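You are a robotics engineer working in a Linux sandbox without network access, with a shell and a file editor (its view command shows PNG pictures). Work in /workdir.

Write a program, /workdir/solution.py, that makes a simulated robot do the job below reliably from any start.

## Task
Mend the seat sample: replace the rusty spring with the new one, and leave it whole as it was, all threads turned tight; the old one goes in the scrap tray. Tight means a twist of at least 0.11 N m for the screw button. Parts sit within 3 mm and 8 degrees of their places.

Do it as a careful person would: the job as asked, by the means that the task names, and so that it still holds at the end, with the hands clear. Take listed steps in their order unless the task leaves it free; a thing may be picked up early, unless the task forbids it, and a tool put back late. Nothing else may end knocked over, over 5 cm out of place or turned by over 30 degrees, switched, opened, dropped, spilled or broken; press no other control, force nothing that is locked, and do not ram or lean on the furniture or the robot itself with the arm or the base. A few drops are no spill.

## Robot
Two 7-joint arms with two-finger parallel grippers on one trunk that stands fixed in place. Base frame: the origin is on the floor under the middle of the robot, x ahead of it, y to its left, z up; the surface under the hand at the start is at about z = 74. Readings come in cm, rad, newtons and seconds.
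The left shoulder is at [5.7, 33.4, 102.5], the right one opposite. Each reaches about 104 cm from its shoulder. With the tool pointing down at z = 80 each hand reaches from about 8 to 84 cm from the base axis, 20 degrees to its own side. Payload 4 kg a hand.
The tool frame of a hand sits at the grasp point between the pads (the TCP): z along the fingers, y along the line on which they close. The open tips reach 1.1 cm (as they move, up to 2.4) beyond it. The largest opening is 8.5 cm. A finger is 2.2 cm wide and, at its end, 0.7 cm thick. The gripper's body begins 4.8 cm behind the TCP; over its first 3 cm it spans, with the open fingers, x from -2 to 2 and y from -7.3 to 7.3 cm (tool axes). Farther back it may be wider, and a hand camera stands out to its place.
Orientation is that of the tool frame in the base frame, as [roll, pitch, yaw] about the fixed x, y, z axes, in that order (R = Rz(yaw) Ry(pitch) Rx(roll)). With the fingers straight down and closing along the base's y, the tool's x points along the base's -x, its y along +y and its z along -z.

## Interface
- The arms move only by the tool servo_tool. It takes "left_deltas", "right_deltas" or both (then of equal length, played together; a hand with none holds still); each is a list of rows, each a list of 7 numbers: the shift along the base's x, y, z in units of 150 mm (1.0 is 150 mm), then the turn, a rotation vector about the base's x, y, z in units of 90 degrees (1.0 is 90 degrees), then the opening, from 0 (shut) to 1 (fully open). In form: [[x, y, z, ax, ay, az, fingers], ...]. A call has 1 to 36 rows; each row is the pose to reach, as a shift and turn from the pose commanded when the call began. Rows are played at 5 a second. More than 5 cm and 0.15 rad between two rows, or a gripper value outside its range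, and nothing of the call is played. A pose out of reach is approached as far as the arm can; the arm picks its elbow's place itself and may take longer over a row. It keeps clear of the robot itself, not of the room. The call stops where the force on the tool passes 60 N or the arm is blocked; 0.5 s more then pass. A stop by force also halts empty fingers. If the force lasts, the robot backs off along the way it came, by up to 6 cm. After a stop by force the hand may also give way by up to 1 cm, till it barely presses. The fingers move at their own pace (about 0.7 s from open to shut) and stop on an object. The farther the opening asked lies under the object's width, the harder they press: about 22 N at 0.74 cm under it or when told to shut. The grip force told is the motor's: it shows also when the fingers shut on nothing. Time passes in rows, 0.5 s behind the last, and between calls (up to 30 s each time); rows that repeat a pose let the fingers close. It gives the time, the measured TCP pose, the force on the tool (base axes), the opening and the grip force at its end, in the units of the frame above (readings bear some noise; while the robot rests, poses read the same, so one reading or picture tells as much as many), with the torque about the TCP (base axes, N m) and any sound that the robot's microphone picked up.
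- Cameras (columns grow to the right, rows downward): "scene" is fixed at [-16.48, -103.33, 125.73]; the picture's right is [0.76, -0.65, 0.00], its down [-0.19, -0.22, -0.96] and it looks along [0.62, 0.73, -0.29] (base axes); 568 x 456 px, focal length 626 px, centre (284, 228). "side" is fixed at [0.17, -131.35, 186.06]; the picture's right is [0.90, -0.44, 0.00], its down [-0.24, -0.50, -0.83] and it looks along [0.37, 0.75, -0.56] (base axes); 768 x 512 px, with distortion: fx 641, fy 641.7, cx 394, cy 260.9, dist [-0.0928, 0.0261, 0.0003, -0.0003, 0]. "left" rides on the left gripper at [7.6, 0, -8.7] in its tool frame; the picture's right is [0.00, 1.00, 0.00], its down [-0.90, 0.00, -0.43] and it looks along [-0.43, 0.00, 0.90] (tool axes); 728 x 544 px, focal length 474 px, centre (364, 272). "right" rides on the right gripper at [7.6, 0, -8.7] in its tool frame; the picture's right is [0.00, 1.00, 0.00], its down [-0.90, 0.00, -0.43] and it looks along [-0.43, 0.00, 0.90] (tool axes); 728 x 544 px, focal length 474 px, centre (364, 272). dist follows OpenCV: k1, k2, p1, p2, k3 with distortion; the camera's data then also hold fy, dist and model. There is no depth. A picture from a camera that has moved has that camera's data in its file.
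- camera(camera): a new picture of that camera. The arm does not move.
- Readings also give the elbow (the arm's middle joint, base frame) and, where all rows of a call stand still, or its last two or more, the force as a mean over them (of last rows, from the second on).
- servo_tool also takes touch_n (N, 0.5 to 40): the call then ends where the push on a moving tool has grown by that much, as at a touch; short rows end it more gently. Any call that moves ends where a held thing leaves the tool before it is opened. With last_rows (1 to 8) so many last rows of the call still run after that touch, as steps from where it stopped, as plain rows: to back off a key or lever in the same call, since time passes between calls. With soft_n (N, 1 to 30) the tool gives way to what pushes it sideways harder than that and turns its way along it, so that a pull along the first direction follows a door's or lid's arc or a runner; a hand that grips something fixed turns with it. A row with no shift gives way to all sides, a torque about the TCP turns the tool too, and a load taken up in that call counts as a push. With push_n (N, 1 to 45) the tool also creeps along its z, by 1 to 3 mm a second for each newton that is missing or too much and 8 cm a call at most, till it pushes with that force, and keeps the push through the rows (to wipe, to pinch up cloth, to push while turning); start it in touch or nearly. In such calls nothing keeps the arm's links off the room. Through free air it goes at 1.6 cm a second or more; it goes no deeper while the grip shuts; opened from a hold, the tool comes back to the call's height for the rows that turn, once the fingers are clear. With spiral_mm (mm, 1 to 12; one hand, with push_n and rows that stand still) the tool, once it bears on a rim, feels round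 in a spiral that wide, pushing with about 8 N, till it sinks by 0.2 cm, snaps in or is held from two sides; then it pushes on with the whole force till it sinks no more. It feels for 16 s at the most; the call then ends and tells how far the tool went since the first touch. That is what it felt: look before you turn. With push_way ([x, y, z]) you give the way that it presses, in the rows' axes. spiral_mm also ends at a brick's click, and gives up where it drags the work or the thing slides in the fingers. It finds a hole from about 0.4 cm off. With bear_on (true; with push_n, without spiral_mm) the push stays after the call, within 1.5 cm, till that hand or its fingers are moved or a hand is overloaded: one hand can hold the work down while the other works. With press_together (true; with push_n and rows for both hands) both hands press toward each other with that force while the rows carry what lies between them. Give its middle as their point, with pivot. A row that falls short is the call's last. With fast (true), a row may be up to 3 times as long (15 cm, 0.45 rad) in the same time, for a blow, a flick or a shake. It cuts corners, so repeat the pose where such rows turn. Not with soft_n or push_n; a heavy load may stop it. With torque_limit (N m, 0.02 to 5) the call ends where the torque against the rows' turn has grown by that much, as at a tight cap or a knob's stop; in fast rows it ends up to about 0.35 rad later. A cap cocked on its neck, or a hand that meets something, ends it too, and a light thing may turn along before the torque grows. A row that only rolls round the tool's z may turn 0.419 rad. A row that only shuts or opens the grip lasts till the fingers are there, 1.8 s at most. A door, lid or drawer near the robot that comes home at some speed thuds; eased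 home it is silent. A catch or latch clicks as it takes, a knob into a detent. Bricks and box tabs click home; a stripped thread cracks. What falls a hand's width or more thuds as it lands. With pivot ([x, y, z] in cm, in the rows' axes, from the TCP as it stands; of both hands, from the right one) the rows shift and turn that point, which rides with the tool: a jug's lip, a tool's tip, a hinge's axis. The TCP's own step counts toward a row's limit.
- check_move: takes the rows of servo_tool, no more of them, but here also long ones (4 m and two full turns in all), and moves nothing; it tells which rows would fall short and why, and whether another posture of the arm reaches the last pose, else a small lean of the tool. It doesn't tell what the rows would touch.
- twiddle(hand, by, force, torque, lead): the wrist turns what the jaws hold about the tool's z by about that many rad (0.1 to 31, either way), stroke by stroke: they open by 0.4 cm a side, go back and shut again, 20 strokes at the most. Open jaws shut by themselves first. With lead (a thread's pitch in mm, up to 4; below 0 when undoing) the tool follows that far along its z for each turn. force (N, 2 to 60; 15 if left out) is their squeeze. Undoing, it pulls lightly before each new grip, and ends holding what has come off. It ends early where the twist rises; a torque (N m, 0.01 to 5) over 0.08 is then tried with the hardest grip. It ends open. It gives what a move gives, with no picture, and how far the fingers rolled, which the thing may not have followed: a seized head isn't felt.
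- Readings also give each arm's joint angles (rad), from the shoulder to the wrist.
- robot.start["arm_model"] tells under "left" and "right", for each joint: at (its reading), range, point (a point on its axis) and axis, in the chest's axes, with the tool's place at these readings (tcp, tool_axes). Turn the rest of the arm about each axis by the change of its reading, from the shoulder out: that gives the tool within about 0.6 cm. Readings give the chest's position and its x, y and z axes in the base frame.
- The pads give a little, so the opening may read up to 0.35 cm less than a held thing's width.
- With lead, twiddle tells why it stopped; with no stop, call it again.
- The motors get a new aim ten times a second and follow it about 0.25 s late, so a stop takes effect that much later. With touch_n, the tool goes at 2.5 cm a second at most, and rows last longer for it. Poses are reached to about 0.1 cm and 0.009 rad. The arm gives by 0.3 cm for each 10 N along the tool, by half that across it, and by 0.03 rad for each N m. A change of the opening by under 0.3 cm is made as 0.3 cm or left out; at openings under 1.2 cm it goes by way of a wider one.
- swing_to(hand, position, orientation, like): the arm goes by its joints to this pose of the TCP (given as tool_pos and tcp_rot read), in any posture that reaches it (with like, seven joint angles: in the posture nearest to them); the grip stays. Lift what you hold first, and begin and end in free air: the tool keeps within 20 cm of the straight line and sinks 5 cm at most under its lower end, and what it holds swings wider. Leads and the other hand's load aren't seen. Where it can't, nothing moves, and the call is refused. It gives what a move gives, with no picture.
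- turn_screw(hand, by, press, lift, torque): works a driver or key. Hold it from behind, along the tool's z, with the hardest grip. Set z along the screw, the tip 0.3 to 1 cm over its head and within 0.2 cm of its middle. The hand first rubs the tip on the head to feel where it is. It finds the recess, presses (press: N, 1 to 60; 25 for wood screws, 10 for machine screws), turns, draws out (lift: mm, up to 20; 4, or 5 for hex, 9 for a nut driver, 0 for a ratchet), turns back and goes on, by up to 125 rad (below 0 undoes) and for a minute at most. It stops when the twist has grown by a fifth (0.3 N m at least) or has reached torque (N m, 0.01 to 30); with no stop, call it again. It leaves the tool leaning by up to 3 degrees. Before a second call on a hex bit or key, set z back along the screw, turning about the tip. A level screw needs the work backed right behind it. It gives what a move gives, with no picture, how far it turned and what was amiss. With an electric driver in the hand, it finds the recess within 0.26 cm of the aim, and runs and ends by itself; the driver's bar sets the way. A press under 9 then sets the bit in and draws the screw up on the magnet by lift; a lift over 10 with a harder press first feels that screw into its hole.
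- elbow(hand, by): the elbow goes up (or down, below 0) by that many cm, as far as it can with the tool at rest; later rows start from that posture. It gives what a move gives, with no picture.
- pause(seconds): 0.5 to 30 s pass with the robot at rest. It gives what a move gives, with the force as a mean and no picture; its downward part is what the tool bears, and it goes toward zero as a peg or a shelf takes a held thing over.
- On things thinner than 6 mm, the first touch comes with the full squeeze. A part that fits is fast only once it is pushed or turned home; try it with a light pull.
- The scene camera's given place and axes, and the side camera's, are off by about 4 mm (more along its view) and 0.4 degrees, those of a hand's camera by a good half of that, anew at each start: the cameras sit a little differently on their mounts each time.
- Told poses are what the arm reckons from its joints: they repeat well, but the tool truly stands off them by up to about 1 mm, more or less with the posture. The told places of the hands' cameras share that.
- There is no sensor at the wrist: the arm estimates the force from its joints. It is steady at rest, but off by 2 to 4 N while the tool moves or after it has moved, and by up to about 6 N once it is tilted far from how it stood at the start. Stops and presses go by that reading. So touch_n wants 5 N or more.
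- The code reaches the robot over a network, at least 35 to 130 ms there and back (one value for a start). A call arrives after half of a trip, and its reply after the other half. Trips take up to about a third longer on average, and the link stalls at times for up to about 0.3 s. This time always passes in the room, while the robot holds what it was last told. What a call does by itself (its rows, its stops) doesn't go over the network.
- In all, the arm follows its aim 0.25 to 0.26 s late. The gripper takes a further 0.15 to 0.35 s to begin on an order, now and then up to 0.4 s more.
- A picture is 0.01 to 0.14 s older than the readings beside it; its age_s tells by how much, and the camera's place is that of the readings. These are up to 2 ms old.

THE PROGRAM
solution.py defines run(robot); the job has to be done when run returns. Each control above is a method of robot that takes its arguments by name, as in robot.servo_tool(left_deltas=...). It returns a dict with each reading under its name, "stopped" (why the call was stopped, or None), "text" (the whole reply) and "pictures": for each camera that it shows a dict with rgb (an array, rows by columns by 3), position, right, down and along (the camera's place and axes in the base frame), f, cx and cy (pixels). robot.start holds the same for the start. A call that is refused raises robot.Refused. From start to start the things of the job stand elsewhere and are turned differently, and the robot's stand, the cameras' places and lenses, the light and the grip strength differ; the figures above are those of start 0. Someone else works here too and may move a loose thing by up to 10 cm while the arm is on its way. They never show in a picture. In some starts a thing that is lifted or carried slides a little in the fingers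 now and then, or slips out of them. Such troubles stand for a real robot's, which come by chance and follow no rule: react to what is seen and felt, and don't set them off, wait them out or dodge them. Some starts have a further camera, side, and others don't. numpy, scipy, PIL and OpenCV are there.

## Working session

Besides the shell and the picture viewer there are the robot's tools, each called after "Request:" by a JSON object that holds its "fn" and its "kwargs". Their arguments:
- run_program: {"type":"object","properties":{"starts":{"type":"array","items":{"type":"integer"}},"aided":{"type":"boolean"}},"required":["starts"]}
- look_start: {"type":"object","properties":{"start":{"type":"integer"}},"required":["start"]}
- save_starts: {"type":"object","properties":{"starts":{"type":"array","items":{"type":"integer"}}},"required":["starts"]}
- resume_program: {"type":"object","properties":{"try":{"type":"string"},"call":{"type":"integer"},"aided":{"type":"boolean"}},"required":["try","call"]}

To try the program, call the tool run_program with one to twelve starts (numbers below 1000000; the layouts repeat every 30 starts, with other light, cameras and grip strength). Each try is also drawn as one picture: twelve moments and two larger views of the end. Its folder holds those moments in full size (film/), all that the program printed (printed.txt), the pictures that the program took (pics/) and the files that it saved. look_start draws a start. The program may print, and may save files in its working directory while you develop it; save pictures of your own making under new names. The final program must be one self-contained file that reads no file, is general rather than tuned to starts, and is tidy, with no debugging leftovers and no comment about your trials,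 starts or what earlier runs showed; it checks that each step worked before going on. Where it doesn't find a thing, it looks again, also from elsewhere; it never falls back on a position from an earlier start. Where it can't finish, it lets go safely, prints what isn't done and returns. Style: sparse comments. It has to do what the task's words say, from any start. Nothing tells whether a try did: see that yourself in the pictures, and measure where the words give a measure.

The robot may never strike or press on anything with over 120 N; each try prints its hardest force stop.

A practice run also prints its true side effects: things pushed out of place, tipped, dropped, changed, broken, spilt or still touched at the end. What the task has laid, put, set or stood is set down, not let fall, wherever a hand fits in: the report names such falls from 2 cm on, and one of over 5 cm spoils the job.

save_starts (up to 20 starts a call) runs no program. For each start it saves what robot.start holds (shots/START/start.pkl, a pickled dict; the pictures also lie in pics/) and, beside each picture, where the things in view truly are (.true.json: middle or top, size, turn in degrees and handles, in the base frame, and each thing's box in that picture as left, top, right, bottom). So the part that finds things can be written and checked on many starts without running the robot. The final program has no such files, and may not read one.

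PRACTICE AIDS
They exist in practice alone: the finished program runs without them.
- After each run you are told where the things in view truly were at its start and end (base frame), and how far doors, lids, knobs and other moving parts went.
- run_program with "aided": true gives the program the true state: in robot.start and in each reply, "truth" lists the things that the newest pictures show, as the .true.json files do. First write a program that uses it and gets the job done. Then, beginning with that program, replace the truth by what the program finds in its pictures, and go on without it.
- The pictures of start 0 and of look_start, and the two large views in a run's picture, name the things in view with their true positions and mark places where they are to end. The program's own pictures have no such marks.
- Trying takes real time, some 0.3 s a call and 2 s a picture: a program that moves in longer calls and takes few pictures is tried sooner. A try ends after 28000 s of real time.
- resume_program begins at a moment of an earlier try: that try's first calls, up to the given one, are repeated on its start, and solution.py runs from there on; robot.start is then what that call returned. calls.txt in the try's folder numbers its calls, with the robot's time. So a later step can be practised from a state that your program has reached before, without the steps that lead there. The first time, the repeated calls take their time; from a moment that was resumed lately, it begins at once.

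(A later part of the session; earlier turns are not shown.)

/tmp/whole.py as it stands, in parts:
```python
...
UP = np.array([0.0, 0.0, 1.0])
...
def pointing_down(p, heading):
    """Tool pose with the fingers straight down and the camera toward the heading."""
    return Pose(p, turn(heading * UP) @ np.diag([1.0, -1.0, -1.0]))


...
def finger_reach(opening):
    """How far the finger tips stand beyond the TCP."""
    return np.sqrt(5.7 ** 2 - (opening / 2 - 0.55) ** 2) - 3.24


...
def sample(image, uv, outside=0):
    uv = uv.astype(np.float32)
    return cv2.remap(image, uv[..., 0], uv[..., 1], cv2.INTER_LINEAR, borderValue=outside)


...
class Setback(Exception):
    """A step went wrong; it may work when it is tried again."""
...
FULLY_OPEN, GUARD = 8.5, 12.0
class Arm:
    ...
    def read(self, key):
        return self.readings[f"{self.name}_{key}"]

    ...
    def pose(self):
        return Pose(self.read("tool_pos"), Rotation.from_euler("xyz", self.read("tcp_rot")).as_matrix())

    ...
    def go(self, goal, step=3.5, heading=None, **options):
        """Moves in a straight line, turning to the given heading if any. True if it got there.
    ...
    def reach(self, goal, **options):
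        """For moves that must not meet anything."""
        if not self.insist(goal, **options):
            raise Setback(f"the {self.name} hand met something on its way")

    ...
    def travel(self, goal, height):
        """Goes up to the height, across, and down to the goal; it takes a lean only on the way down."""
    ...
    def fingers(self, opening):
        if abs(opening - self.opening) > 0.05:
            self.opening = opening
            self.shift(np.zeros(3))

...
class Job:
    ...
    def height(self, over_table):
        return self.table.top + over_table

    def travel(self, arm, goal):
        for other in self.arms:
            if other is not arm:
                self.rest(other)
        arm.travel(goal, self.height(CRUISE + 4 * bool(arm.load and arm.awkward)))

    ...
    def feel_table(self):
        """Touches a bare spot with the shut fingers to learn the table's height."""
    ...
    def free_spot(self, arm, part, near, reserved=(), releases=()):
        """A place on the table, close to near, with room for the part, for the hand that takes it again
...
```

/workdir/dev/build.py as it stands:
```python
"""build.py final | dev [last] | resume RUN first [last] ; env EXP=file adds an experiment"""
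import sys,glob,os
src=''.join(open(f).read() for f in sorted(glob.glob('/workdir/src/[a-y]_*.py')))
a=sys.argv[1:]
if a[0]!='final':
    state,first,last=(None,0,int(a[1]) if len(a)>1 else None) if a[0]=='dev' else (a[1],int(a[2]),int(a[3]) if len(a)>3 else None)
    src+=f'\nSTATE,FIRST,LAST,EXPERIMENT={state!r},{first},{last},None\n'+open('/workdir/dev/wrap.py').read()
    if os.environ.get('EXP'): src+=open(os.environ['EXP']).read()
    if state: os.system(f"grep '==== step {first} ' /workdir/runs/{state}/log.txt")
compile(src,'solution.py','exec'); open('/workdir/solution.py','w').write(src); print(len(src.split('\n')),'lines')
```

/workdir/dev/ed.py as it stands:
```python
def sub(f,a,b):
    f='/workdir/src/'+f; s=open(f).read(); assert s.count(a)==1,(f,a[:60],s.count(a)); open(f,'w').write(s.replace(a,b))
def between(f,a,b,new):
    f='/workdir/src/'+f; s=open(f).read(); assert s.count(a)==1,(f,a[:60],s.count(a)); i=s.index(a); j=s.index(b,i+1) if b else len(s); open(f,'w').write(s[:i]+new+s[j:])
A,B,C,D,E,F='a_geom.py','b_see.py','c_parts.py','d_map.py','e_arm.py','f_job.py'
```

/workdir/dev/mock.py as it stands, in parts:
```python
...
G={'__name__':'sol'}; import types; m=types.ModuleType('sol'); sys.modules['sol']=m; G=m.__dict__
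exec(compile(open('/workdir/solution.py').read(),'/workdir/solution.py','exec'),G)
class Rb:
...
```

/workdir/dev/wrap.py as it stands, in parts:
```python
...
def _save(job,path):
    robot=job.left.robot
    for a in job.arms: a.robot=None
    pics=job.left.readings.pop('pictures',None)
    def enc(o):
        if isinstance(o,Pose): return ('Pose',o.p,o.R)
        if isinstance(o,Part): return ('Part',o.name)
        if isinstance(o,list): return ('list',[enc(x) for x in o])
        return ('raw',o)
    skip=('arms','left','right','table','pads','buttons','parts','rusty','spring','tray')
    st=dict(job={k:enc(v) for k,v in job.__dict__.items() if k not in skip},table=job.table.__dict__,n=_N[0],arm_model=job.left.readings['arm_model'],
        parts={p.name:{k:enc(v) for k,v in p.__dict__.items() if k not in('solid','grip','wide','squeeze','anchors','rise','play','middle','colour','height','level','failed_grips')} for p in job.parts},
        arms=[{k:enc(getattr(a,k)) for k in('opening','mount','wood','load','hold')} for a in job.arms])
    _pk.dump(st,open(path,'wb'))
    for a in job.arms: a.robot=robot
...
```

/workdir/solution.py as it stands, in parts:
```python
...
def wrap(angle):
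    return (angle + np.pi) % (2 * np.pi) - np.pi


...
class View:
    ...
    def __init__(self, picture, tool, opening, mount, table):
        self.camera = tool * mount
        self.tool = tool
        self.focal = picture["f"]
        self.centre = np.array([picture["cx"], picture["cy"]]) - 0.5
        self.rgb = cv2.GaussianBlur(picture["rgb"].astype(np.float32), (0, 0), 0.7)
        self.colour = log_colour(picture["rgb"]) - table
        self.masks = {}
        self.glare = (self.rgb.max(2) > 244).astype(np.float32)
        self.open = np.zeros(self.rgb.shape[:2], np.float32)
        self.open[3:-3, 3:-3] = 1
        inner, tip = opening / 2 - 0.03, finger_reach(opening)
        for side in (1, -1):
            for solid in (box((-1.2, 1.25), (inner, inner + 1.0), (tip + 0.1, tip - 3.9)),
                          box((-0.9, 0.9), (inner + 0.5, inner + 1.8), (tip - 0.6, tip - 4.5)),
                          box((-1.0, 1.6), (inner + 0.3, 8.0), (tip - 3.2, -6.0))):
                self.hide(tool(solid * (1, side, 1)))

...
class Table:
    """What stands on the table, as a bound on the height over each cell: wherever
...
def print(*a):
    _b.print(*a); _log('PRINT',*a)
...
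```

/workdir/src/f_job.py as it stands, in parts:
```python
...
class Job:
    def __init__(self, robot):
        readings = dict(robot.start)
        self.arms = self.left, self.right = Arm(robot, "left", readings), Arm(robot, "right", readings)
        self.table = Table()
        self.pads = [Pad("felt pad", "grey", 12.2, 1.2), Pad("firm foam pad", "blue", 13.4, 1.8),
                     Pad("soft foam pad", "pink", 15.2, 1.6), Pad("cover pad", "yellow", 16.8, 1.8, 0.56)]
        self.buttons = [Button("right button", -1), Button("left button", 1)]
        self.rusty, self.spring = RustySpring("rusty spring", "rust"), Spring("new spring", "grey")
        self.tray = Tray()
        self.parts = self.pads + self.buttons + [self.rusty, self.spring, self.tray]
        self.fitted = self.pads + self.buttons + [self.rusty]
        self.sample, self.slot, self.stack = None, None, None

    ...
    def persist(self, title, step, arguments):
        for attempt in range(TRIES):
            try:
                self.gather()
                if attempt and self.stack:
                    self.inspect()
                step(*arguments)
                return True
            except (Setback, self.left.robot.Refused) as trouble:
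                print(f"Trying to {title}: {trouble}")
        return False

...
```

```bash
cd /workdir && cat > /tmp/e.py <<'E'
exec(open('/workdir/dev/ed.py').read())
between(F,"    def feel_table(","        for part in self.parts:\n            part.pose = part.pose and",'''    def feel_table(self):
        """Touches a bare spot with the shut fingers, till two touches agree on the table's height."""
        arm, felt = self.left, np.inf
        spot = self.free_spot(arm, self.buttons[1], self.sample.p)
        arm.fingers(0.0)
        self.travel(arm, spot * pointing_down((0, 0, finger_reach(0) + 2.0), 0.0))
        for _ in range(6):
            arm.go(spot * pointing_down((0, 0, finger_reach(0) - 1.5), 0.0), step=0.15, touch_n=6)
            before, felt = felt, arm.pose.p[2] - finger_reach(0)
            arm.reach(arm.pose + 0.8 * UP)
            if abs(felt - before) < 0.12:
                break
        arm.reach(arm.pose + 5 * UP)
        arm.fingers(FULLY_OPEN)
        if abs(felt - before) > 0.12 or abs(felt - self.table.top) > 1.2:
            raise Setback("the table was not felt where it was seen")
''')
E
python3 /tmp/e.py; grep -h -A1 "twiddle" runs/030*/log.txt | grep "~" | cut -c1-240 | sed -E 's/[0-9]+\.[0-9]+/N/g' | sort | uniq -c | sort -rn | head; grep -h -A1 "twiddle" runs/030_start12[1-3]/log.txt | cut -c1-230 | head -24; grep -h "^END" runs/030*/log.txt
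```

```text
     11      ~ fingers rolled: N | strokes: 3 | stopped: the twist at the wrist rose to the torque asked for
      8      ~ fingers rolled: N | strokes: 2 | stopped: the twist at the wrist rose to the torque asked for
      3      ~ fingers rolled: N | strokes: 4 | stopped: the twist at the wrist rose to the torque asked for
#711[1015|1540] l twiddle {'by': 6.0, 'force': 25, 'torque': 0.45, 'lead': 1.0} -> [60.45 21.34 95.15] h=-0.88 q7=0.93 el=20 F=[0.8, 0.3, 0.1] Tz=0.01 w=4.6 gf=0.1 STOP
     ~ fingers rolled: 3.037 | strokes: 3 | stopped: the twist at the wrist rose to the torque asked for
--
#794[1214|1803] r twiddle {'by': 6.0, 'force': 25, 'torque': 0.45, 'lead': 1.0} -> [60.42 -4.28 95.14] h=-1.29 q7=-1.40 el=-8 F=[-1.5, 0.4, 0.3] Tz=0.09 w=4.6 gf=0.1 STOP
     ~ fingers rolled: 0.192 | strokes: 2 | stopped: the twist at the wrist rose to the torque asked for
--
#763[1123|1685] l twiddle {'by': 6.0, 'force': 25, 'torque': 0.45, 'lead': 1.0} -> [55.48 26.31 95.21] h=-1.07 q7=1.34 el=19 F=[1.6, 1.8, 1.2] Tz=0.04 w=4.56 gf=0.1 STOP
     ~ fingers rolled: 2.042 | strokes: 3 | stopped: the twist at the wrist rose to the torque asked for
--
#840[1315|2029] l twiddle {'by': 6.0, 'force': 25, 'torque': 0.45, 'lead': 1.0} -> [55.42  0.73 95.21] h=1.07 q7=-1.24 el=6 F=[-0.6, 0.3, 1.5] Tz=0.01 w=4.59 gf=0.1 STOP
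     ~ fingers rolled: 0.75 | strokes: 2 | stopped: the twist at the wrist rose to the torque asked for
--
#714[1048|1567] l twiddle {'by': 6.0, 'force': 25, 'torque': 0.45, 'lead': 1.0} -> [60.45 21.28 95.13] h=-1.42 q7=1.21 el=28 F=[0.5, 0.5, 0.6] Tz=0.16 w=4.67 gf=0.1 STOP
     ~ fingers rolled: 2.862 | strokes: 4 | stopped: the twist at the wrist rose to the torque asked for
--
#787[1232|1814] r twiddle {'by': 6.0, 'force': 25, 'torque': 0.45, 'lead': 1.0} -> [60.48 -4.26 95.18] h=-1.33 q7=-1.67 el=-15 F=[-0.7, -0.4, 2.6] Tz=0.2 w=4.51 gf=0.0 STOP
     ~ fingers rolled: 0.192 | strokes: 2 | stopped: the twist at the wrist rose to the torque asked for
END 797 1219.4 1806.2360093593597
END 843 1320.0 2031.5507426261902
END 790 1238.0 1818.2254946231842
END 822 1317.9 2071.0385534763336
END 768 1240.1 1829.914489030838
END 774 1189.0 1775.684855222702
END 734 1117.8 1677.151745557785
END 246 506.4 479.91733264923096
END 853 1350.1 2098.2818994522095
END 801 1286.2 1956.6467552185059
END 764 1193.0 1916.1562094688416
END 807 1237.6 1913.9644989967346
```

```bash
cd /workdir && cat > /tmp/e.py <<'E'
exec(open('/workdir/dev/ed.py').read())
s=open('/workdir/src/f_job.py').read()
s=s.replace("except (Setback, self.left.robot.Refused) as trouble:","except self.troubles as trouble:")
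s=s.replace("        self.table = Table()\n        self.pads =","        self.troubles = (Setback, robot.Refused, ValueError, cv2.error)\n        self.table = Table()\n        self.pads =")
open('/workdir/src/f_job.py','w').write(s)
s=open('/workdir/dev/wrap.py').read()
s=s.replace("skip=('arms',","skip=('troubles','arms',")
open('/workdir/dev/wrap.py','w').write(s)
E
python3 /tmp/e.py; python3 dev/build.py final; awk 'length>120{print FILENAME": "FNR": "length}' src/*.py; python3 -m pyflakes solution.py 2>&1 | head; python3 -m pycodestyle --max-line-length=120 solution.py 2>&1 | head; grep -n -B2 -A2 "^CELL, CORNER\|^class Setback\|^CRUISE\|^# Straight edges\|^# Colours as" solution.py | cut -c1-80; python3 dev/mock.py 1 | tail -2;  python3 dev/mock.py 3 0.05 2 | tail -2
```

```text
1788 lines
python3.13: No module named pyflakes
python3.13: No module named pycodestyle
125-
126-
127:# Colours as ranges of log(red/green), log(blue/green) and brightness, all r
128-COLOURS = {
129-    "wood": ((-0.12, 0.10), (-0.24, 0.20), (-0.75, 9)),
--
302-
303-
304:# Straight edges of the fully open finger on the tool's +y side.
305-FINGER_EDGES = [
306-    ((-0.6, 4.25, 1.203), (0.6, 4.25, 1.203), "dark"),
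--
589-    return feet[np.argmax(np.sqrt(contrast).sum(1))]
590-
591:CELL, CORNER, HIGHEST = 0.5, np.array([15.0, -70.0]), 30
592-CELLS = CORNER + CELL * np.stack(np.mgrid[:180, :300], -1)
593-
--
726-        return min(around.min(), 2.5) + 2 * min(clearance, 0.7) - 3 * crampe
727-
728:class Setback(Exception):
729-    """A step went wrong; it may work when it is tried again."""
730-
--
1002-
1003-
1004:CRUISE, PEEK, STRIDE, DRAG, TRIES = 25.5, 10.0, 0.9, 8.0, 8
1005-RESTS = {"left": (35, -1, 8), "right": (32, -14, 8)}
1006-PAST_SHOULDER = ROD_SHOULDER - 0.45
mock done 1208 1109
Trying to scrap the rusty spring: the rusty spring is not where it was put
mock done 1349 1168
```

```bash
cd /workdir && python3 - <<'E'
import glob
fs=sorted(glob.glob('src/[a-y]_*.py'))
for i,f in enumerate(fs):
    s=open(f).read().strip('\n')+'\n'
    open(f,'w').write(('\n\n' if i else '')+s)
E
python3 dev/build.py final; cat > dev/unused.py <<'E'
import ast,re,collections
s=open('/workdir/solution.py').read(); t=ast.parse(s); c=collections.Counter(re.findall(r'\w+',s))
for n in ast.walk(t):
    if isinstance(n,(ast.FunctionDef,ast.ClassDef)) and c[n.name]<2 and not n.name.startswith('__'): print('unused def',n.name)
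    if isinstance(n,ast.Name) and isinstance(n.ctx,ast.Store) and c[n.id]<2: print('unused name',n.id)
    if isinstance(n,ast.FunctionDef):
        loads={m.id for m in ast.walk(n) if isinstance(m,ast.Name) and isinstance(m.ctx,ast.Load)}
        for m in ast.walk(n):
            if isinstance(m,ast.Name) and isinstance(m.ctx,ast.Store) and m.id not in loads and m.id!='_': print('unused local',n.name,m.id)
print([i+1 for i,l in enumerate(s.split('\n')) if len(l)>120], 'open(' in s.replace('.open','').replace('self.open',''))
E
python3 dev/unused.py; python3 dev/mock.py 1 | tail -1; cp solution.py /tmp/final_a.py
```

```text
1790 lines
[] False
mock done 1208 1109
```

Request:
{"fn": "run_program", "kwargs": {"starts": [133,134,135,136,137,138,139,140,141,142,143,144]}}

```text
start 133: the program ran to its end; ended at 1213 s after 761 calls; force stops 0; side effects: none; picture: runs/031_start133/film.png
truly, at the start (base frame, cm): frame block middle [55.5, 21.3, 77.9], turned -90.0 degrees; frame block middle [55.5, -4.3, 77.9], turned -90.0 degrees; seat slat middle [55.5, 8.5, 80.1], turned -90.0 degrees; spring middle [55.5, 16.6, 83.2], turned -90.0 degrees; spring middle [37.6, 14.2, 77.0], turned -128.0 degrees; spring middle [55.5, 5.8, 83.2], turned -90.0 degrees; spring middle [55.5, 0.4, 83.2], turned -90.0 degrees; edge foam block middle [55.5, 21.3, 83.2], turned -90.0 degrees; edge foam block middle [55.5, -4.3, 83.2], turned -90.0 degrees; felt pad middle [55.5, 8.5, 86.8], turned -90.0 degrees; firm foam pad middle [55.5, 8.5, 88.3], turned -90.0 degrees; soft foam pad middle [55.5, 8.5, 90.0], turned -90.0 degrees; cover pad middle [55.5, 8.5, 91.7], turned -90.0 degrees; screw button middle [55.5, 21.3, 93.4], turned -90.0 degrees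; screw button middle [55.5, -4.3, 93.4], turned -90.0 degrees; rusty spring middle [55.5, 11.2, 83.2], turned -90.0 degrees
truly, at the end (base frame, cm): frame block middle [55.4, 21.3, 77.9], turned -90.0 degrees; frame block middle [55.5, -4.3, 77.9], turned -90.0 degrees; seat slat middle [55.4, 8.5, 80.1], turned -90.0 degrees; spring middle [55.5, 16.6, 83.1], turned -90.0 degrees; spring middle [55.5, 11.2, 83.1], turned -127.0 degrees; spring middle [55.5, 5.8, 83.1], turned -90.0 degrees; spring middle [55.5, 0.4, 83.1], turned -90.0 degrees; edge foam block middle [55.5, 21.3, 83.1], turned -90.0 degrees; edge foam block middle [55.5, -4.3, 83.1], turned -90.0 degrees; felt pad middle [55.4, 8.6, 86.7], turned -90.0 degrees; firm foam pad middle [55.4, 8.5, 88.2], turned -90.0 degrees; soft foam pad middle [55.4, 8.6, 89.9], turned -90.0 degrees; cover pad middle [55.4, 8.4, 91.6], turned -90.0 degrees; screw button middle [55.4, 21.3, 93.4], turned 29.0 degrees; screw button middle [55.4, -4.3, 93.4], turned -39.0 degrees; rusty spring middle [43.7, -18.5, 77.4], turned -90.0 degrees

start 134: the program ran to its end; ended at 1229 s after 779 calls; force stops 0; side effects: none; picture: runs/031_start134/film.png
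truly, at the start (base frame, cm): frame block middle [60.5, 21.3, 77.9], turned -90.0 degrees; frame block middle [60.5, -4.3, 77.9], turned -90.0 degrees; seat slat middle [60.5, 8.5, 80.1], turned -90.0 degrees; spring middle [60.5, 16.6, 83.2], turned -90.0 degrees; spring middle [49.8, 25.4, 77.0], turned 148.0 degrees; spring middle [60.5, 5.8, 83.2], turned -90.0 degrees; spring middle [60.5, 0.4, 83.2], turned -90.0 degrees; edge foam block middle [60.5, 21.3, 83.2], turned -90.0 degrees; edge foam block middle [60.5, -4.3, 83.2], turned -90.0 degrees; felt pad middle [60.5, 8.5, 86.8], turned -90.0 degrees; firm foam pad middle [60.5, 8.5, 88.3], turned -90.0 degrees; soft foam pad middle [60.5, 8.5, 90.0], turned -90.0 degrees; cover pad middle [60.5, 8.5, 91.7], turned -90.0 degrees; screw button middle [60.5, 21.3, 93.4], turned -90.0 degrees; screw button middle [60.5, -4.3, 93.4], turned -90.0 degrees; rusty spring middle [60.5, 11.2, 83.2], turned -90.0 degrees
truly, at the end (base frame, cm): frame block middle [60.5, 21.3, 77.9], turned -90.0 degrees; frame block middle [60.5, -4.3, 77.9], turned -90.0 degrees; seat slat middle [60.5, 8.5, 80.1], turned -90.0 degrees; spring middle [60.5, 16.6, 83.1], turned -90.0 degrees; spring middle [60.5, 11.1, 83.1], turned -152.0 degrees; spring middle [60.5, 5.8, 83.1], turned -90.0 degrees; spring middle [60.5, 0.4, 83.1], turned -90.0 degrees; edge foam block middle [60.6, 21.3, 83.1], turned -90.0 degrees; edge foam block middle [60.5, -4.3, 83.1], turned -90.0 degrees; felt pad middle [60.5, 8.5, 86.7], turned -90.0 degrees; firm foam pad middle [60.4, 8.5, 88.2], turned -90.0 degrees; soft foam pad middle [60.5, 8.5, 89.9], turned -90.0 degrees; cover pad middle [60.5, 8.4, 91.6], turned -90.0 degrees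; screw button middle [60.5, 21.3, 93.4], turned 61.0 degrees; screw button middle [60.5, -4.3, 93.4], turned -65.0 degrees; rusty spring middle [48.4, -18.4, 77.4], turned -90.0 degrees

start 135: the program ran to its end; ended at 1160 s after 748 calls; force stops 0; side effects: none; picture: runs/031_start135/film.png
truly, at the start (base frame, cm): frame block middle [60.5, 31.3, 77.9], turned -90.0 degrees; frame block middle [60.5, 5.7, 77.9], turned -90.0 degrees; seat slat middle [60.5, 18.5, 80.1], turned -90.0 degrees; spring middle [60.5, 26.6, 83.2], turned -90.0 degrees; spring middle [53.4, 41.1, 77.0], turned -11.0 degrees; spring middle [60.5, 15.8, 83.2], turned -90.0 degrees; spring middle [60.5, 10.4, 83.2], turned -90.0 degrees; edge foam block middle [60.5, 31.3, 83.2], turned -90.0 degrees; edge foam block middle [60.5, 5.7, 83.2], turned -90.0 degrees; felt pad middle [60.5, 18.5, 86.8], turned -90.0 degrees; firm foam pad middle [60.5, 18.5, 88.3], turned -90.0 degrees; soft foam pad middle [60.5, 18.5, 90.0], turned -90.0 degrees; cover pad middle [60.5, 18.5, 91.7], turned -90.0 degrees; screw button middle [60.5, 31.3, 93.4], turned -90.0 degrees; screw button middle [60.5, 5.7, 93.4], turned -90.0 degrees; rusty spring middle [60.5, 21.2, 83.2], turned -90.0 degrees
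truly, at the end (base frame, cm): frame block middle [60.5, 31.3, 77.9], turned -90.0 degrees; frame block middle [60.5, 5.7, 77.9], turned -90.0 degrees; seat slat middle [60.5, 18.5, 80.1], turned -90.0 degrees; spring middle [60.5, 26.6, 83.1], turned -90.0 degrees; spring middle [60.5, 21.1, 83.1], turned -11.0 degrees; spring middle [60.5, 15.8, 83.1], turned -90.0 degrees; spring middle [60.5, 10.4, 83.1], turned -90.0 degrees; edge foam block middle [60.5, 31.3, 83.1], turned -90.0 degrees; edge foam block middle [60.6, 5.7, 83.1], turned -90.0 degrees; felt pad middle [60.5, 18.4, 86.7], turned -90.0 degrees; firm foam pad middle [60.5, 18.5, 88.2], turned -90.0 degrees; soft foam pad middle [60.5, 18.5, 89.9], turned -90.0 degrees; cover pad middle [60.5, 18.5, 91.6], turned -90.0 degrees; screw button middle [60.5, 31.3, 93.4], turned -35.0 degrees; screw button middle [60.5, 5.7, 93.4], turned 164.0 degrees; rusty spring middle [48.8, -8.6, 77.4], turned -90.0 degrees

start 136: the program ran to its end; ended at 1243 s after 776 calls; force stops 0; side effects: none; picture: runs/031_start136/film.png
truly, at the start (base frame, cm): frame block middle [60.5, 21.3, 77.9], turned -90.0 degrees; frame block middle [60.5, -4.3, 77.9], turned -90.0 degrees; seat slat middle [60.5, 8.5, 80.1], turned -90.0 degrees; spring middle [60.5, 16.6, 83.2], turned -90.0 degrees; spring middle [73.2, 18.9, 77.0], turned -96.0 degrees; spring middle [60.5, 5.8, 83.2], turned -90.0 degrees; spring middle [60.5, 0.4, 83.2], turned -90.0 degrees; edge foam block middle [60.5, 21.3, 83.2], turned -90.0 degrees; edge foam block middle [60.5, -4.3, 83.2], turned -90.0 degrees; felt pad middle [60.5, 8.5, 86.8], turned -90.0 degrees; firm foam pad middle [60.5, 8.5, 88.3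], turned -90.0 degrees; soft foam pad middle [60.5, 8.5, 90.0], turned -90.0 degrees; cover pad middle [60.5, 8.5, 91.7], turned -90.0 degrees; screw button middle [60.5, 21.3, 93.4], turned -90.0 degrees; screw button middle [60.5, -4.3, 93.4], turned -90.0 degrees; rusty spring middle [60.5, 11.2, 83.2], turned -90.0 degrees
truly, at the end (base frame, cm): frame block middle [60.5, 21.3, 77.9], turned -90.0 degrees; frame block middle [60.5, -4.3, 77.9], turned -90.0 degrees; seat slat middle [60.5, 8.5, 80.1], turned -90.0 degrees; spring middle [60.5, 16.5, 83.1], turned -90.0 degrees; spring middle [60.5, 11.1, 83.1], turned -46.0 degrees; spring middle [60.5, 5.7, 83.1], turned -90.0 degrees; spring middle [60.5, 0.3, 83.1], turned -90.0 degrees; edge foam block middle [60.5, 21.3, 83.1], turned -90.0 degrees; edge foam block middle [60.5, -4.4, 83.1], turned -90.0 degrees; felt pad middle [60.5, 8.4, 86.7], turned -90.0 degrees; firm foam pad middle [60.4, 8.5, 88.2], turned -90.0 degrees; soft foam pad middle [60.4, 8.6, 89.9], turned -90.0 degrees; cover pad middle [60.4, 8.6, 91.6], turned -90.0 degrees; screw button middle [60.5, 21.3, 93.4], turned -122.0 degrees; screw button middle [60.5, -4.3, 93.4], turned -23.0 degrees; rusty spring middle [48.7, -18.3, 77.4], turned -90.0 degrees

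start 137: the program ran to its end; ended at 1250 s after 819 calls; force stops 0; side effects: none; picture: runs/031_start137/film.png
truly, at the start (base frame, cm): frame block middle [60.5, 21.3, 77.9], turned -90.0 degrees; frame block middle [60.5, -4.3, 77.9], turned -90.0 degrees; seat slat middle [60.5, 8.5, 80.1], turned -90.0 degrees; spring middle [60.5, 16.6, 83.2], turned -90.0 degrees; spring middle [50.0, 29.2, 77.0], turned 113.0 degrees; spring middle [60.5, 5.8, 83.2], turned -90.0 degrees; spring middle [60.5, 0.4, 83.2], turned -90.0 degrees; edge foam block middle [60.5, 21.3, 83.2], turned -90.0 degrees; edge foam block middle [60.5, -4.3, 83.2], turned -90.0 degrees; felt pad middle [60.5, 8.5, 86.8], turned -90.0 degrees; firm foam pad middle [60.5, 8.5, 88.3], turned -90.0 degrees; soft foam pad middle [60.5, 8.5, 90.0], turned -90.0 degrees; cover pad middle [60.5, 8.5, 91.7], turned -90.0 degrees; screw button middle [60.5, 21.3, 93.4], turned -90.0 degrees; screw button middle [60.5, -4.3, 93.4], turned -90.0 degrees; rusty spring middle [60.5, 11.2, 83.2], turned -90.0 degrees
truly, at the end (base frame, cm): frame block middle [60.5, 21.3, 77.9], turned -90.0 degrees; frame block middle [60.5, -4.3, 77.9], turned -90.0 degrees; seat slat middle [60.5, 8.5, 80.1], turned -90.0 degrees; spring middle [60.5, 16.6, 83.1], turned -90.0 degrees; spring middle [60.5, 11.2, 83.1], turned 143.0 degrees; spring middle [60.5, 5.8, 83.1], turned -90.0 degrees; spring middle [60.5, 0.4, 83.1], turned -90.0 degrees; edge foam block middle [60.5, 21.3, 83.1], turned -90.0 degrees; edge foam block middle [60.5, -4.3, 83.1], turned -90.0 degrees; felt pad middle [60.5, 8.5, 86.7], turned -90.0 degrees; firm foam pad middle [60.5, 8.5, 88.2],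 turned -90.0 degrees; soft foam pad middle [60.5, 8.5, 89.9], turned -90.0 degrees; cover pad middle [60.4, 8.5, 91.6], turned -90.0 degrees; screw button middle [60.5, 21.3, 93.4], turned -46.0 degrees; screw button middle [60.5, -4.3, 93.4], turned -4.0 degrees; rusty spring middle [48.8, -18.6, 77.4], turned -90.0 degrees
Trying to take off the firm foam pad: the firm foam pad sticks on the rods
Trying to screw on the right button: the right button is not between the fingers

start 138: the program ran to its end; ended at 1571 s after 983 calls; force stops 0; side effects: none; picture: runs/031_start138/film.png
truly, at the start (base frame, cm): frame block middle [65.5, 21.3, 77.9], turned -90.0 degrees; frame block middle [65.5, -4.3, 77.9], turned -90.0 degrees; seat slat middle [65.5, 8.5, 80.1], turned -90.0 degrees; spring middle [65.5, 16.6, 83.2], turned -90.0 degrees; spring middle [52.1, 17.4, 77.0], turned 67.0 degrees; spring middle [65.5, 5.8, 83.2], turned -90.0 degrees; spring middle [65.5, 0.4, 83.2], turned -90.0 degrees; edge foam block middle [65.5, 21.3, 83.2], turned -90.0 degrees; edge foam block middle [65.5, -4.3, 83.2], turned -90.0 degrees; felt pad middle [65.5, 8.5, 86.8], turned -90.0 degrees; firm foam pad middle [65.5, 8.5, 88.3], turned -90.0 degrees; soft foam pad middle [65.5, 8.5, 90.0], turned -90.0 degrees; cover pad middle [65.5, 8.5, 91.7], turned -90.0 degrees; screw button middle [65.5, 21.3, 93.4], turned -90.0 degrees; screw button middle [65.5, -4.3, 93.4], turned -90.0 degrees; rusty spring middle [65.5, 11.2, 83.2], turned -90.0 degrees
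truly, at the end (base frame, cm): frame block middle [65.5, 21.3, 77.9], turned -90.0 degrees; frame block middle [65.5, -4.3, 77.9], turned -90.0 degrees; seat slat middle [65.5, 8.5, 80.1], turned -90.0 degrees; spring middle [65.5, 16.6, 83.1], turned -90.0 degrees; spring middle [65.5, 11.2, 83.1], turned 67.0 degrees; spring middle [65.5, 5.8, 83.1], turned -90.0 degrees; spring middle [65.5, 0.4, 83.1], turned -90.0 degrees; edge foam block middle [65.5, 21.3, 83.1], turned -90.0 degrees; edge foam block middle [65.5, -4.3, 83.1], turned -90.0 degrees; felt pad middle [65.5, 8.6, 86.7], turned -90.0 degrees; firm foam pad middle [65.5, 8.4, 88.2], turned -90.0 degrees; soft foam pad middle [65.5, 8.5, 89.9], turned -90.0 degrees; cover pad middle [65.5, 8.5, 91.6], turned -90.0 degrees; screw button middle [65.5, 21.3, 93.4], turned -36.0 degrees; screw button middle [65.5, -4.3, 93.4], turned -22.0 degrees; rusty spring middle [53.8, -18.4, 77.4], turned -90.0 degrees
Trying to put back the felt pad: the felt pad sticks on the rods and slips in the fingers
Trying to put back the felt pad: the felt pad sticks on the rods and slips in the fingers
Trying to put back the firm foam pad: the firm foam pad is not in the hand
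Trying to put back the firm foam pad: the firm foam pad is not in the hand

start 139: the program ran to its end; ended at 1281 s after 770 calls; force stops 0; side effects: none; picture: runs/031_start139/film.png
truly, at the start (base frame, cm): frame block middle [60.5, 21.3, 77.9], turned -90.0 degrees; frame block middle [60.5, -4.3, 77.9], turned -90.0 degrees; seat slat middle [60.5, 8.5, 80.1], turned -90.0 degrees; spring middle [60.5, 16.6, 83.2], turned -90.0 degrees; spring middle [43.6, 19.3, 77.0], turned 129.0 degrees; spring middle [60.5, 5.8, 83.2], turned -90.0 degrees; spring middle [60.5, 0.4, 83.2], turned -90.0 degrees; edge foam block middle [60.5, 21.3, 83.2], turned -90.0 degrees; edge foam block middle [60.5, -4.3, 83.2], turned -90.0 degrees; felt pad middle [60.5, 8.5, 86.8], turned -90.0 degrees; firm foam pad middle [60.5, 8.5, 88.3], turned -90.0 degrees; soft foam pad middle [60.5, 8.5, 90.0], turned -90.0 degrees; cover pad middle [60.5, 8.5, 91.7], turned -90.0 degrees; screw button middle [60.5, 21.3, 93.4], turned -90.0 degrees; screw button middle [60.5, -4.3, 93.4], turned -90.0 degrees; rusty spring middle [60.5, 11.2, 83.2], turned -90.0 degrees
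truly, at the end (base frame, cm): frame block middle [60.5, 21.3, 77.9], turned -90.0 degrees; frame block middle [60.5, -4.3, 77.9], turned -90.0 degrees; seat slat middle [60.5, 8.5, 80.1], turned -90.0 degrees; spring middle [60.5, 16.6, 83.1], turned -90.0 degrees; spring middle [60.5, 11.2, 83.1], turned 129.0 degrees; spring middle [60.5, 5.8, 83.1], turned -90.0 degrees; spring middle [60.5, 0.4, 83.1], turned -90.0 degrees; edge foam block middle [60.6, 21.3, 83.1], turned -90.0 degrees; edge foam block middle [60.5, -4.3, 83.1], turned -90.0 degrees; felt pad middle [60.5, 8.5, 86.7], turned -90.0 degrees; firm foam pad middle [60.5, 8.4, 88.2], turned -90.0 degrees; soft foam pad middle [60.5, 8.5, 89.9], turned -90.0 degrees; cover pad middle [60.5, 8.5, 91.6], turned -90.0 degrees; screw button middle [60.5, 21.3, 93.4], turned -26.0 degrees; screw button middle [60.5, -4.3, 93.4], turned -55.0 degrees; rusty spring middle [48.8, -18.6, 77.4], turned -90.0 degrees
Trying to put back the felt pad: the felt pad sticks on the rods

start 140: the program ran to its end; ended at 670 s after 443 calls; force stops 0; side effects: seat base was pushed out of place; picture: runs/031_start140/film.png
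truly, at the start (base frame, cm): frame block middle [60.5, 21.3, 77.9], turned -90.0 degrees; frame block middle [60.5, -4.3, 77.9], turned -90.0 degrees; seat slat middle [60.5, 8.5, 80.1], turned -90.0 degrees; spring middle [60.5, 16.6, 83.2], turned -90.0 degrees; spring middle [47.7, 19.4, 77.0], turned -122.0 degrees; spring middle [60.5, 5.8, 83.2], turned -90.0 degrees; spring middle [60.5, 0.4, 83.2], turned -90.0 degrees; edge foam block middle [60.5, 21.3, 83.2], turned -90.0 degrees; edge foam block middle [60.5, -4.3, 83.2], turned -90.0 degrees; felt pad middle [60.5, 8.5, 86.8], turned -90.0 degrees; firm foam pad middle [60.5, 8.5, 88.3], turned -90.0 degrees; soft foam pad middle [60.5, 8.5, 90.0], turned -90.0 degrees; cover pad middle [60.5, 8.5, 91.7], turned -90.0 degrees; screw button middle [60.5, 21.3, 93.4], turned -90.0 degrees; screw button middle [60.5, -4.3, 93.4], turned -90.0 degrees; rusty spring middle [60.5, 11.2, 83.2], turned -90.0 degrees
truly, at the end (base frame, cm): frame block middle [72.2, 17.0, 77.9], turned -113.0 degrees; frame block middle [62.1, -6.5, 77.9], turned -113.0 degrees; seat slat middle [67.2, 5.2, 80.1], turned -113.0 degrees; spring middle [70.4, 12.6, 83.2], turned -115.0 degrees; spring middle [47.7, 19.4, 77.0], turned -122.0 degrees; spring middle [66.1, 2.7, 83.2], turned -114.0 degrees; spring middle [64.0, -2.2, 83.2], turned -114.0 degrees; edge foam block middle [72.2, 17.0, 83.2], turned -113.0 degrees; edge foam block middle [62.1, -6.5, 83.2], turned -114.0 degrees; felt pad middle [64.9, 27.3, 74.6], turned 46.0 degrees; firm foam pad middle [82.2, 18.8, 78.3], turned -104.0 degrees; soft foam pad middle [82.4, 18.8, 76.6], turned -104.0 degrees; cover pad middle [82.2, 18.9, 74.9], turned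 -104.0 degrees; screw button middle [60.9, 34.0, 74.9], turned -2.0 degrees; screw button middle [61.9, -18.0, 74.9], turned -42.0 degrees; rusty spring middle [68.3, 7.7, 83.2], turned -113.0 degrees
Trying to take off the soft foam pad: the soft foam pad sticks on the rods
Trying to take off the felt pad: the felt pad sticks on the rods and slips in the fingers
Trying to take off the felt pad: the left hand met something on its way
Trying to take off the felt pad: the left hand met something on its way
Trying to take off the felt pad: the left hand met something on its way
Trying to take off the felt pad: the left hand met something on its way
Trying to take off the felt pad: the felt pad is not in the hand
Trying to take off the felt pad: the felt pad lies where no hand can take it
Trying to take off the felt pad: the felt pad lies where no hand can take it
Not done: take off the felt pad; scrap the rusty spring; fit the new spring; put back the felt pad; put back the firm foam pad; put back the soft foam pad; put back the cover pad; screw on the left button; screw on the right button

start 141: the program ran to its end; ended at 1163 s after 748 calls; force stops 0; side effects: none; picture: runs/031_start141/film.png
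truly, at the start (base frame, cm): frame block middle [55.5, 21.3, 77.9], turned -90.0 degrees; frame block middle [55.5, -4.3, 77.9], turned -90.0 degrees; seat slat middle [55.5, 8.5, 80.1], turned -90.0 degrees; spring middle [55.5, 16.6, 83.2], turned -90.0 degrees; spring middle [45.2, 27.6, 77.0], turned 2.0 degrees; spring middle [55.5, 5.8, 83.2], turned -90.0 degrees; spring middle [55.5, 0.4, 83.2], turned -90.0 degrees; edge foam block middle [55.5, 21.3, 83.2], turned -90.0 degrees; edge foam block middle [55.5, -4.3, 83.2], turned -90.0 degrees; felt pad middle [55.5, 8.5, 86.8], turned -90.0 degrees; firm foam pad middle [55.5, 8.5, 88.3], turned -90.0 degrees; soft foam pad middle [55.5, 8.5, 90.0], turned -90.0 degrees; cover pad middle [55.5, 8.5, 91.7], turned -90.0 degrees; screw button middle [55.5, 21.3, 93.4], turned -90.0 degrees; screw button middle [55.5, -4.3, 93.4], turned -90.0 degrees; rusty spring middle [55.5, 11.2, 83.2], turned -90.0 degrees
truly, at the end (base frame, cm): frame block middle [55.5, 21.3, 77.9], turned -90.0 degrees; frame block middle [55.5, -4.3, 77.9], turned -90.0 degrees; seat slat middle [55.5, 8.5, 80.1], turned -90.0 degrees; spring middle [55.5, 16.6, 83.1], turned -90.0 degrees; spring middle [55.5, 11.2, 83.1], turned 72.0 degrees; spring middle [55.5, 5.8, 83.1], turned -90.0 degrees; spring middle [55.5, 0.4, 83.1], turned -90.0 degrees; edge foam block middle [55.4, 21.3, 83.1], turned -90.0 degrees; edge foam block middle [55.4, -4.3, 83.1], turned -90.0 degrees; felt pad middle [55.4, 8.6, 86.7], turned -90.0 degrees; firm foam pad middle [55.4, 8.5, 88.2], turned -90.0 degrees; soft foam pad middle [55.4, 8.5, 89.9], turned -90.0 degrees; cover pad middle [55.5, 8.5, 91.6], turned -90.0 degrees; screw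 button middle [55.5, 21.3, 93.4], turned 35.0 degrees; screw button middle [55.5, -4.3, 93.4], turned -86.0 degrees; rusty spring middle [43.8, -18.6, 77.4], turned -90.0 degrees

start 142: the program ran to its end; ended at 1338 s after 860 calls; force stops 0; side effects: none; picture: runs/031_start142/film.png
truly, at the start (base frame, cm): frame block middle [60.5, 26.3, 77.9], turned -90.0 degrees; frame block middle [60.5, 0.7, 77.9], turned -90.0 degrees; seat slat middle [60.5, 13.5, 80.1], turned -90.0 degrees; spring middle [60.5, 21.6, 83.2], turned -90.0 degrees; spring middle [47.4, 21.3, 77.0], turned 26.0 degrees; spring middle [60.5, 10.8, 83.2], turned -90.0 degrees; spring middle [60.5, 5.4, 83.2], turned -90.0 degrees; edge foam block middle [60.5, 26.3, 83.2], turned -90.0 degrees; edge foam block middle [60.5, 0.7, 83.2], turned -90.0 degrees; felt pad middle [60.5, 13.5, 86.8], turned -90.0 degrees; firm foam pad middle [60.5, 13.5, 88.3], turned -90.0 degrees; soft foam pad middle [60.5, 13.5, 90.0], turned -90.0 degrees; cover pad middle [60.5, 13.5, 91.7], turned -90.0 degrees; screw button middle [60.5, 26.3, 93.4], turned -90.0 degrees; screw button middle [60.5, 0.7, 93.4], turned -90.0 degrees; rusty spring middle [60.5, 16.2, 83.2], turned -90.0 degrees
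truly, at the end (base frame, cm): frame block middle [60.5, 26.3, 77.9], turned -90.0 degrees; frame block middle [60.5, 0.7, 77.9], turned -90.0 degrees; seat slat middle [60.5, 13.5, 80.1], turned -90.0 degrees; spring middle [60.5, 21.6, 83.1], turned -90.0 degrees; spring middle [60.5, 16.2, 83.1], turned 24.0 degrees; spring middle [60.5, 10.8, 83.1], turned -90.0 degrees; spring middle [60.5, 5.4, 83.1], turned -90.0 degrees; edge foam block middle [60.5, 26.3, 83.1], turned -90.0 degrees; edge foam block middle [60.5, 0.7, 83.1], turned -90.0 degrees; felt pad middle [60.5, 13.5, 86.7], turned -90.0 degrees; firm foam pad middle [60.5, 13.5, 88.2], turned -90.0 degrees; soft foam pad middle [60.5, 13.5, 89.9], turned -90.0 degrees; cover pad middle [60.5, 13.5, 91.6], turned -90.0 degrees; screw button middle [60.5, 26.3, 93.4], turned -18.0 degrees; screw button middle [60.5, 0.7, 93.4], turned 33.0 degrees; rusty spring middle [48.8, -13.5, 77.4], turned -90.0 degrees
Trying to fit the new spring: the new spring is not between the fingers
Trying to fit the new spring: the new spring is not where it was

start 143: the program ran to its end; ended at 1343 s after 837 calls; force stops 0; side effects: none; picture: runs/031_start143/film.png
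truly, at the start (base frame, cm): frame block middle [60.5, 21.3, 77.9], turned -90.0 degrees; frame block middle [60.5, -4.3, 77.9], turned -90.0 degrees; seat slat middle [60.5, 8.5, 80.1], turned -90.0 degrees; spring middle [60.5, 16.6, 83.2], turned -90.0 degrees; spring middle [57.8, 35.0, 77.0], turned 144.0 degrees; spring middle [60.5, 5.8, 83.2], turned -90.0 degrees; spring middle [60.5, 0.4, 83.2], turned -90.0 degrees; edge foam block middle [60.5, 21.3, 83.2], turned -90.0 degrees; edge foam block middle [60.5, -4.3, 83.2], turned -90.0 degrees; felt pad middle [60.5, 8.5, 86.8], turned -90.0 degrees; firm foam pad middle [60.5, 8.5, 88.3], turned -90.0 degrees; soft foam pad middle [60.5, 8.5, 90.0], turned -90.0 degrees; cover pad middle [60.5, 8.5, 91.7], turned -90.0 degrees; screw button middle [60.5, 21.3, 93.4], turned -90.0 degrees; screw button middle [60.5, -4.3, 93.4], turned -90.0 degrees; rusty spring middle [60.5, 11.2, 83.2], turned -90.0 degrees
truly, at the end (base frame, cm): frame block middle [60.5, 21.3, 77.9], turned -90.0 degrees; frame block middle [60.5, -4.3, 77.9], turned -90.0 degrees; seat slat middle [60.5, 8.5, 80.1], turned -90.0 degrees; spring middle [60.5, 16.6, 83.1], turned -90.0 degrees; spring middle [60.5, 11.2, 83.1], turned 135.0 degrees; spring middle [60.5, 5.8, 83.1], turned -90.0 degrees; spring middle [60.5, 0.4, 83.1], turned -90.0 degrees; edge foam block middle [60.5, 21.3, 83.1], turned -90.0 degrees; edge foam block middle [60.5, -4.3, 83.1], turned -90.0 degrees; felt pad middle [60.5, 8.6, 86.7], turned -90.0 degrees; firm foam pad middle [60.5, 8.6, 88.2], turned -90.0 degrees; soft foam pad middle [60.5, 8.5, 89.9], turned -90.0 degrees; cover pad middle [60.5, 8.6, 91.6], turned -90.0 degrees;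 screw button middle [60.5, 21.3, 93.4], turned -29.0 degrees; screw button middle [60.5, -4.3, 93.4], turned 5.0 degrees; rusty spring middle [48.8, -18.5, 77.4], turned -90.0 degrees
Trying to put back the soft foam pad: the soft foam pad sticks on the rods
Trying to put back the soft foam pad: the soft foam pad sticks on the rods

start 144: the program ran to its end; ended at 1265 s after 793 calls; force stops 0; side effects: none; picture: runs/031_start144/film.png
truly, at the start (base frame, cm): frame block middle [60.5, 21.3, 77.9], turned -90.0 degrees; frame block middle [60.5, -4.3, 77.9], turned -90.0 degrees; seat slat middle [60.5, 8.5, 80.1], turned -90.0 degrees; spring middle [60.5, 16.6, 83.2], turned -90.0 degrees; spring middle [46.8, 14.1, 77.0], turned 64.0 degrees; spring middle [60.5, 5.8, 83.2], turned -90.0 degrees; spring middle [60.5, 0.4, 83.2], turned -90.0 degrees; edge foam block middle [60.5, 21.3, 83.2], turned -90.0 degrees; edge foam block middle [60.5, -4.3, 83.2], turned -90.0 degrees; felt pad middle [60.5, 8.5, 86.8], turned -90.0 degrees; firm foam pad middle [60.5, 8.5, 88.3], turned -90.0 degrees; soft foam pad middle [60.5, 8.5, 90.0], turned -90.0 degrees; cover pad middle [60.5, 8.5, 91.7], turned -90.0 degrees; screw button middle [60.5, 21.3, 93.4], turned -90.0 degrees; screw button middle [60.5, -4.3, 93.4], turned -90.0 degrees; rusty spring middle [60.5, 11.2, 83.2], turned -90.0 degrees
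truly, at the end (base frame, cm): frame block middle [60.5, 21.3, 77.9], turned -90.0 degrees; frame block middle [60.5, -4.3, 77.9], turned -90.0 degrees; seat slat middle [60.5, 8.5, 80.1], turned -90.0 degrees; spring middle [60.5, 16.6, 83.1], turned -90.0 degrees; spring middle [60.5, 11.2, 83.1], turned 64.0 degrees; spring middle [60.5, 5.8, 83.1], turned -90.0 degrees; spring middle [60.5, 0.4, 83.1], turned -90.0 degrees; edge foam block middle [60.6, 21.3, 83.1], turned -90.0 degrees; edge foam block middle [60.5, -4.3, 83.1], turned -90.0 degrees; felt pad middle [60.5, 8.4, 86.7], turned -90.0 degrees; firm foam pad middle [60.5, 8.5, 88.2], turned -90.0 degrees; soft foam pad middle [60.5, 8.4, 89.9], turned -90.0 degrees; cover pad middle [60.5, 8.5, 91.6], turned -90.0 degrees; screw button middle [60.5, 21.3, 93.4], turned -46.0 degrees; screw button middle [60.5, -4.3, 93.4], turned -11.0 degrees; rusty spring middle [48.8, -18.4, 77.4], turned -95.0 degrees
```

```bash
cd /workdir; cp solution.py dev/final_031.py; head -3 runs/031_start140/calls.txt | cut -c1-300; wc -l runs/031_start140/calls.txt; ls runs/031_start140 runs/031_start140/film; ls runs/031_start140/pics | grep png | tr '\n' ' ' | cut -c1-1500
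```

```text
1 4.3 s swing_to
2 4.4 s camera
3 4.7 s camera
443 runs/031_start140/calls.txt
runs/031_start140:
calls.txt
film
film.png
pics
printed.txt
solution.py

runs/031_start140/film:
00_0s.png
01_28s.png
02_57s.png
03_95s.png
04_124s.png
05_164s.png
06_203s.png
07_260s.png
08_329s.png
09_452s.png
10_558s.png
11_670s.png
000_left.png 000_right.png 000_scene.png 000_side.png 002_left.png 003_left.png 006_right.png 007_right.png 012_left.png 029_right.png 116_right.png 123_right.png 128_left.png 205_left.png 211_left.png 214_left.png 217_left.png 219_left.png 225_left.png 233_left.png 235_left.png 237_left.png 239_left.png 245_left.png 253_left.png 257_left.png 259_left.png 261_left.png 266_left.png 275_left.png 277_left.png 279_left.png 282_left.png 289_left.png 291_left.png 293_left.png 296_left.png 298_left.png 300_left.png 305_left.png 314_left.png 316_left.png 318_left.png 320_left.png 322_left.png 324_left.png 326_left.png 332_left.png 340_left.png 344_left.png 346_left.png 348_left.png 353_left.png 361_left.png 364_left.png 366_left.png 368_left.png 370_left.png 372_left.png 374_left.png 376_left.png 378_left.png 380_left.png 382_left.png 388_left.png 396_left.png 400_left.png 402_left.png 404_left.png 409_left.png 417_left.png 419_left.png 422_left.png 424_left.png 426_left.png 428_left.png 430_left.png 432_left.png 434_left.png 436_left.png 439_left.png 441_left.png 443_left.png 445_left.png 447_left.png 449_left.png 474_left.png 476_left.png 479_left.png 482_left.png 484_left.png 486_left.png 489_left.png 
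```

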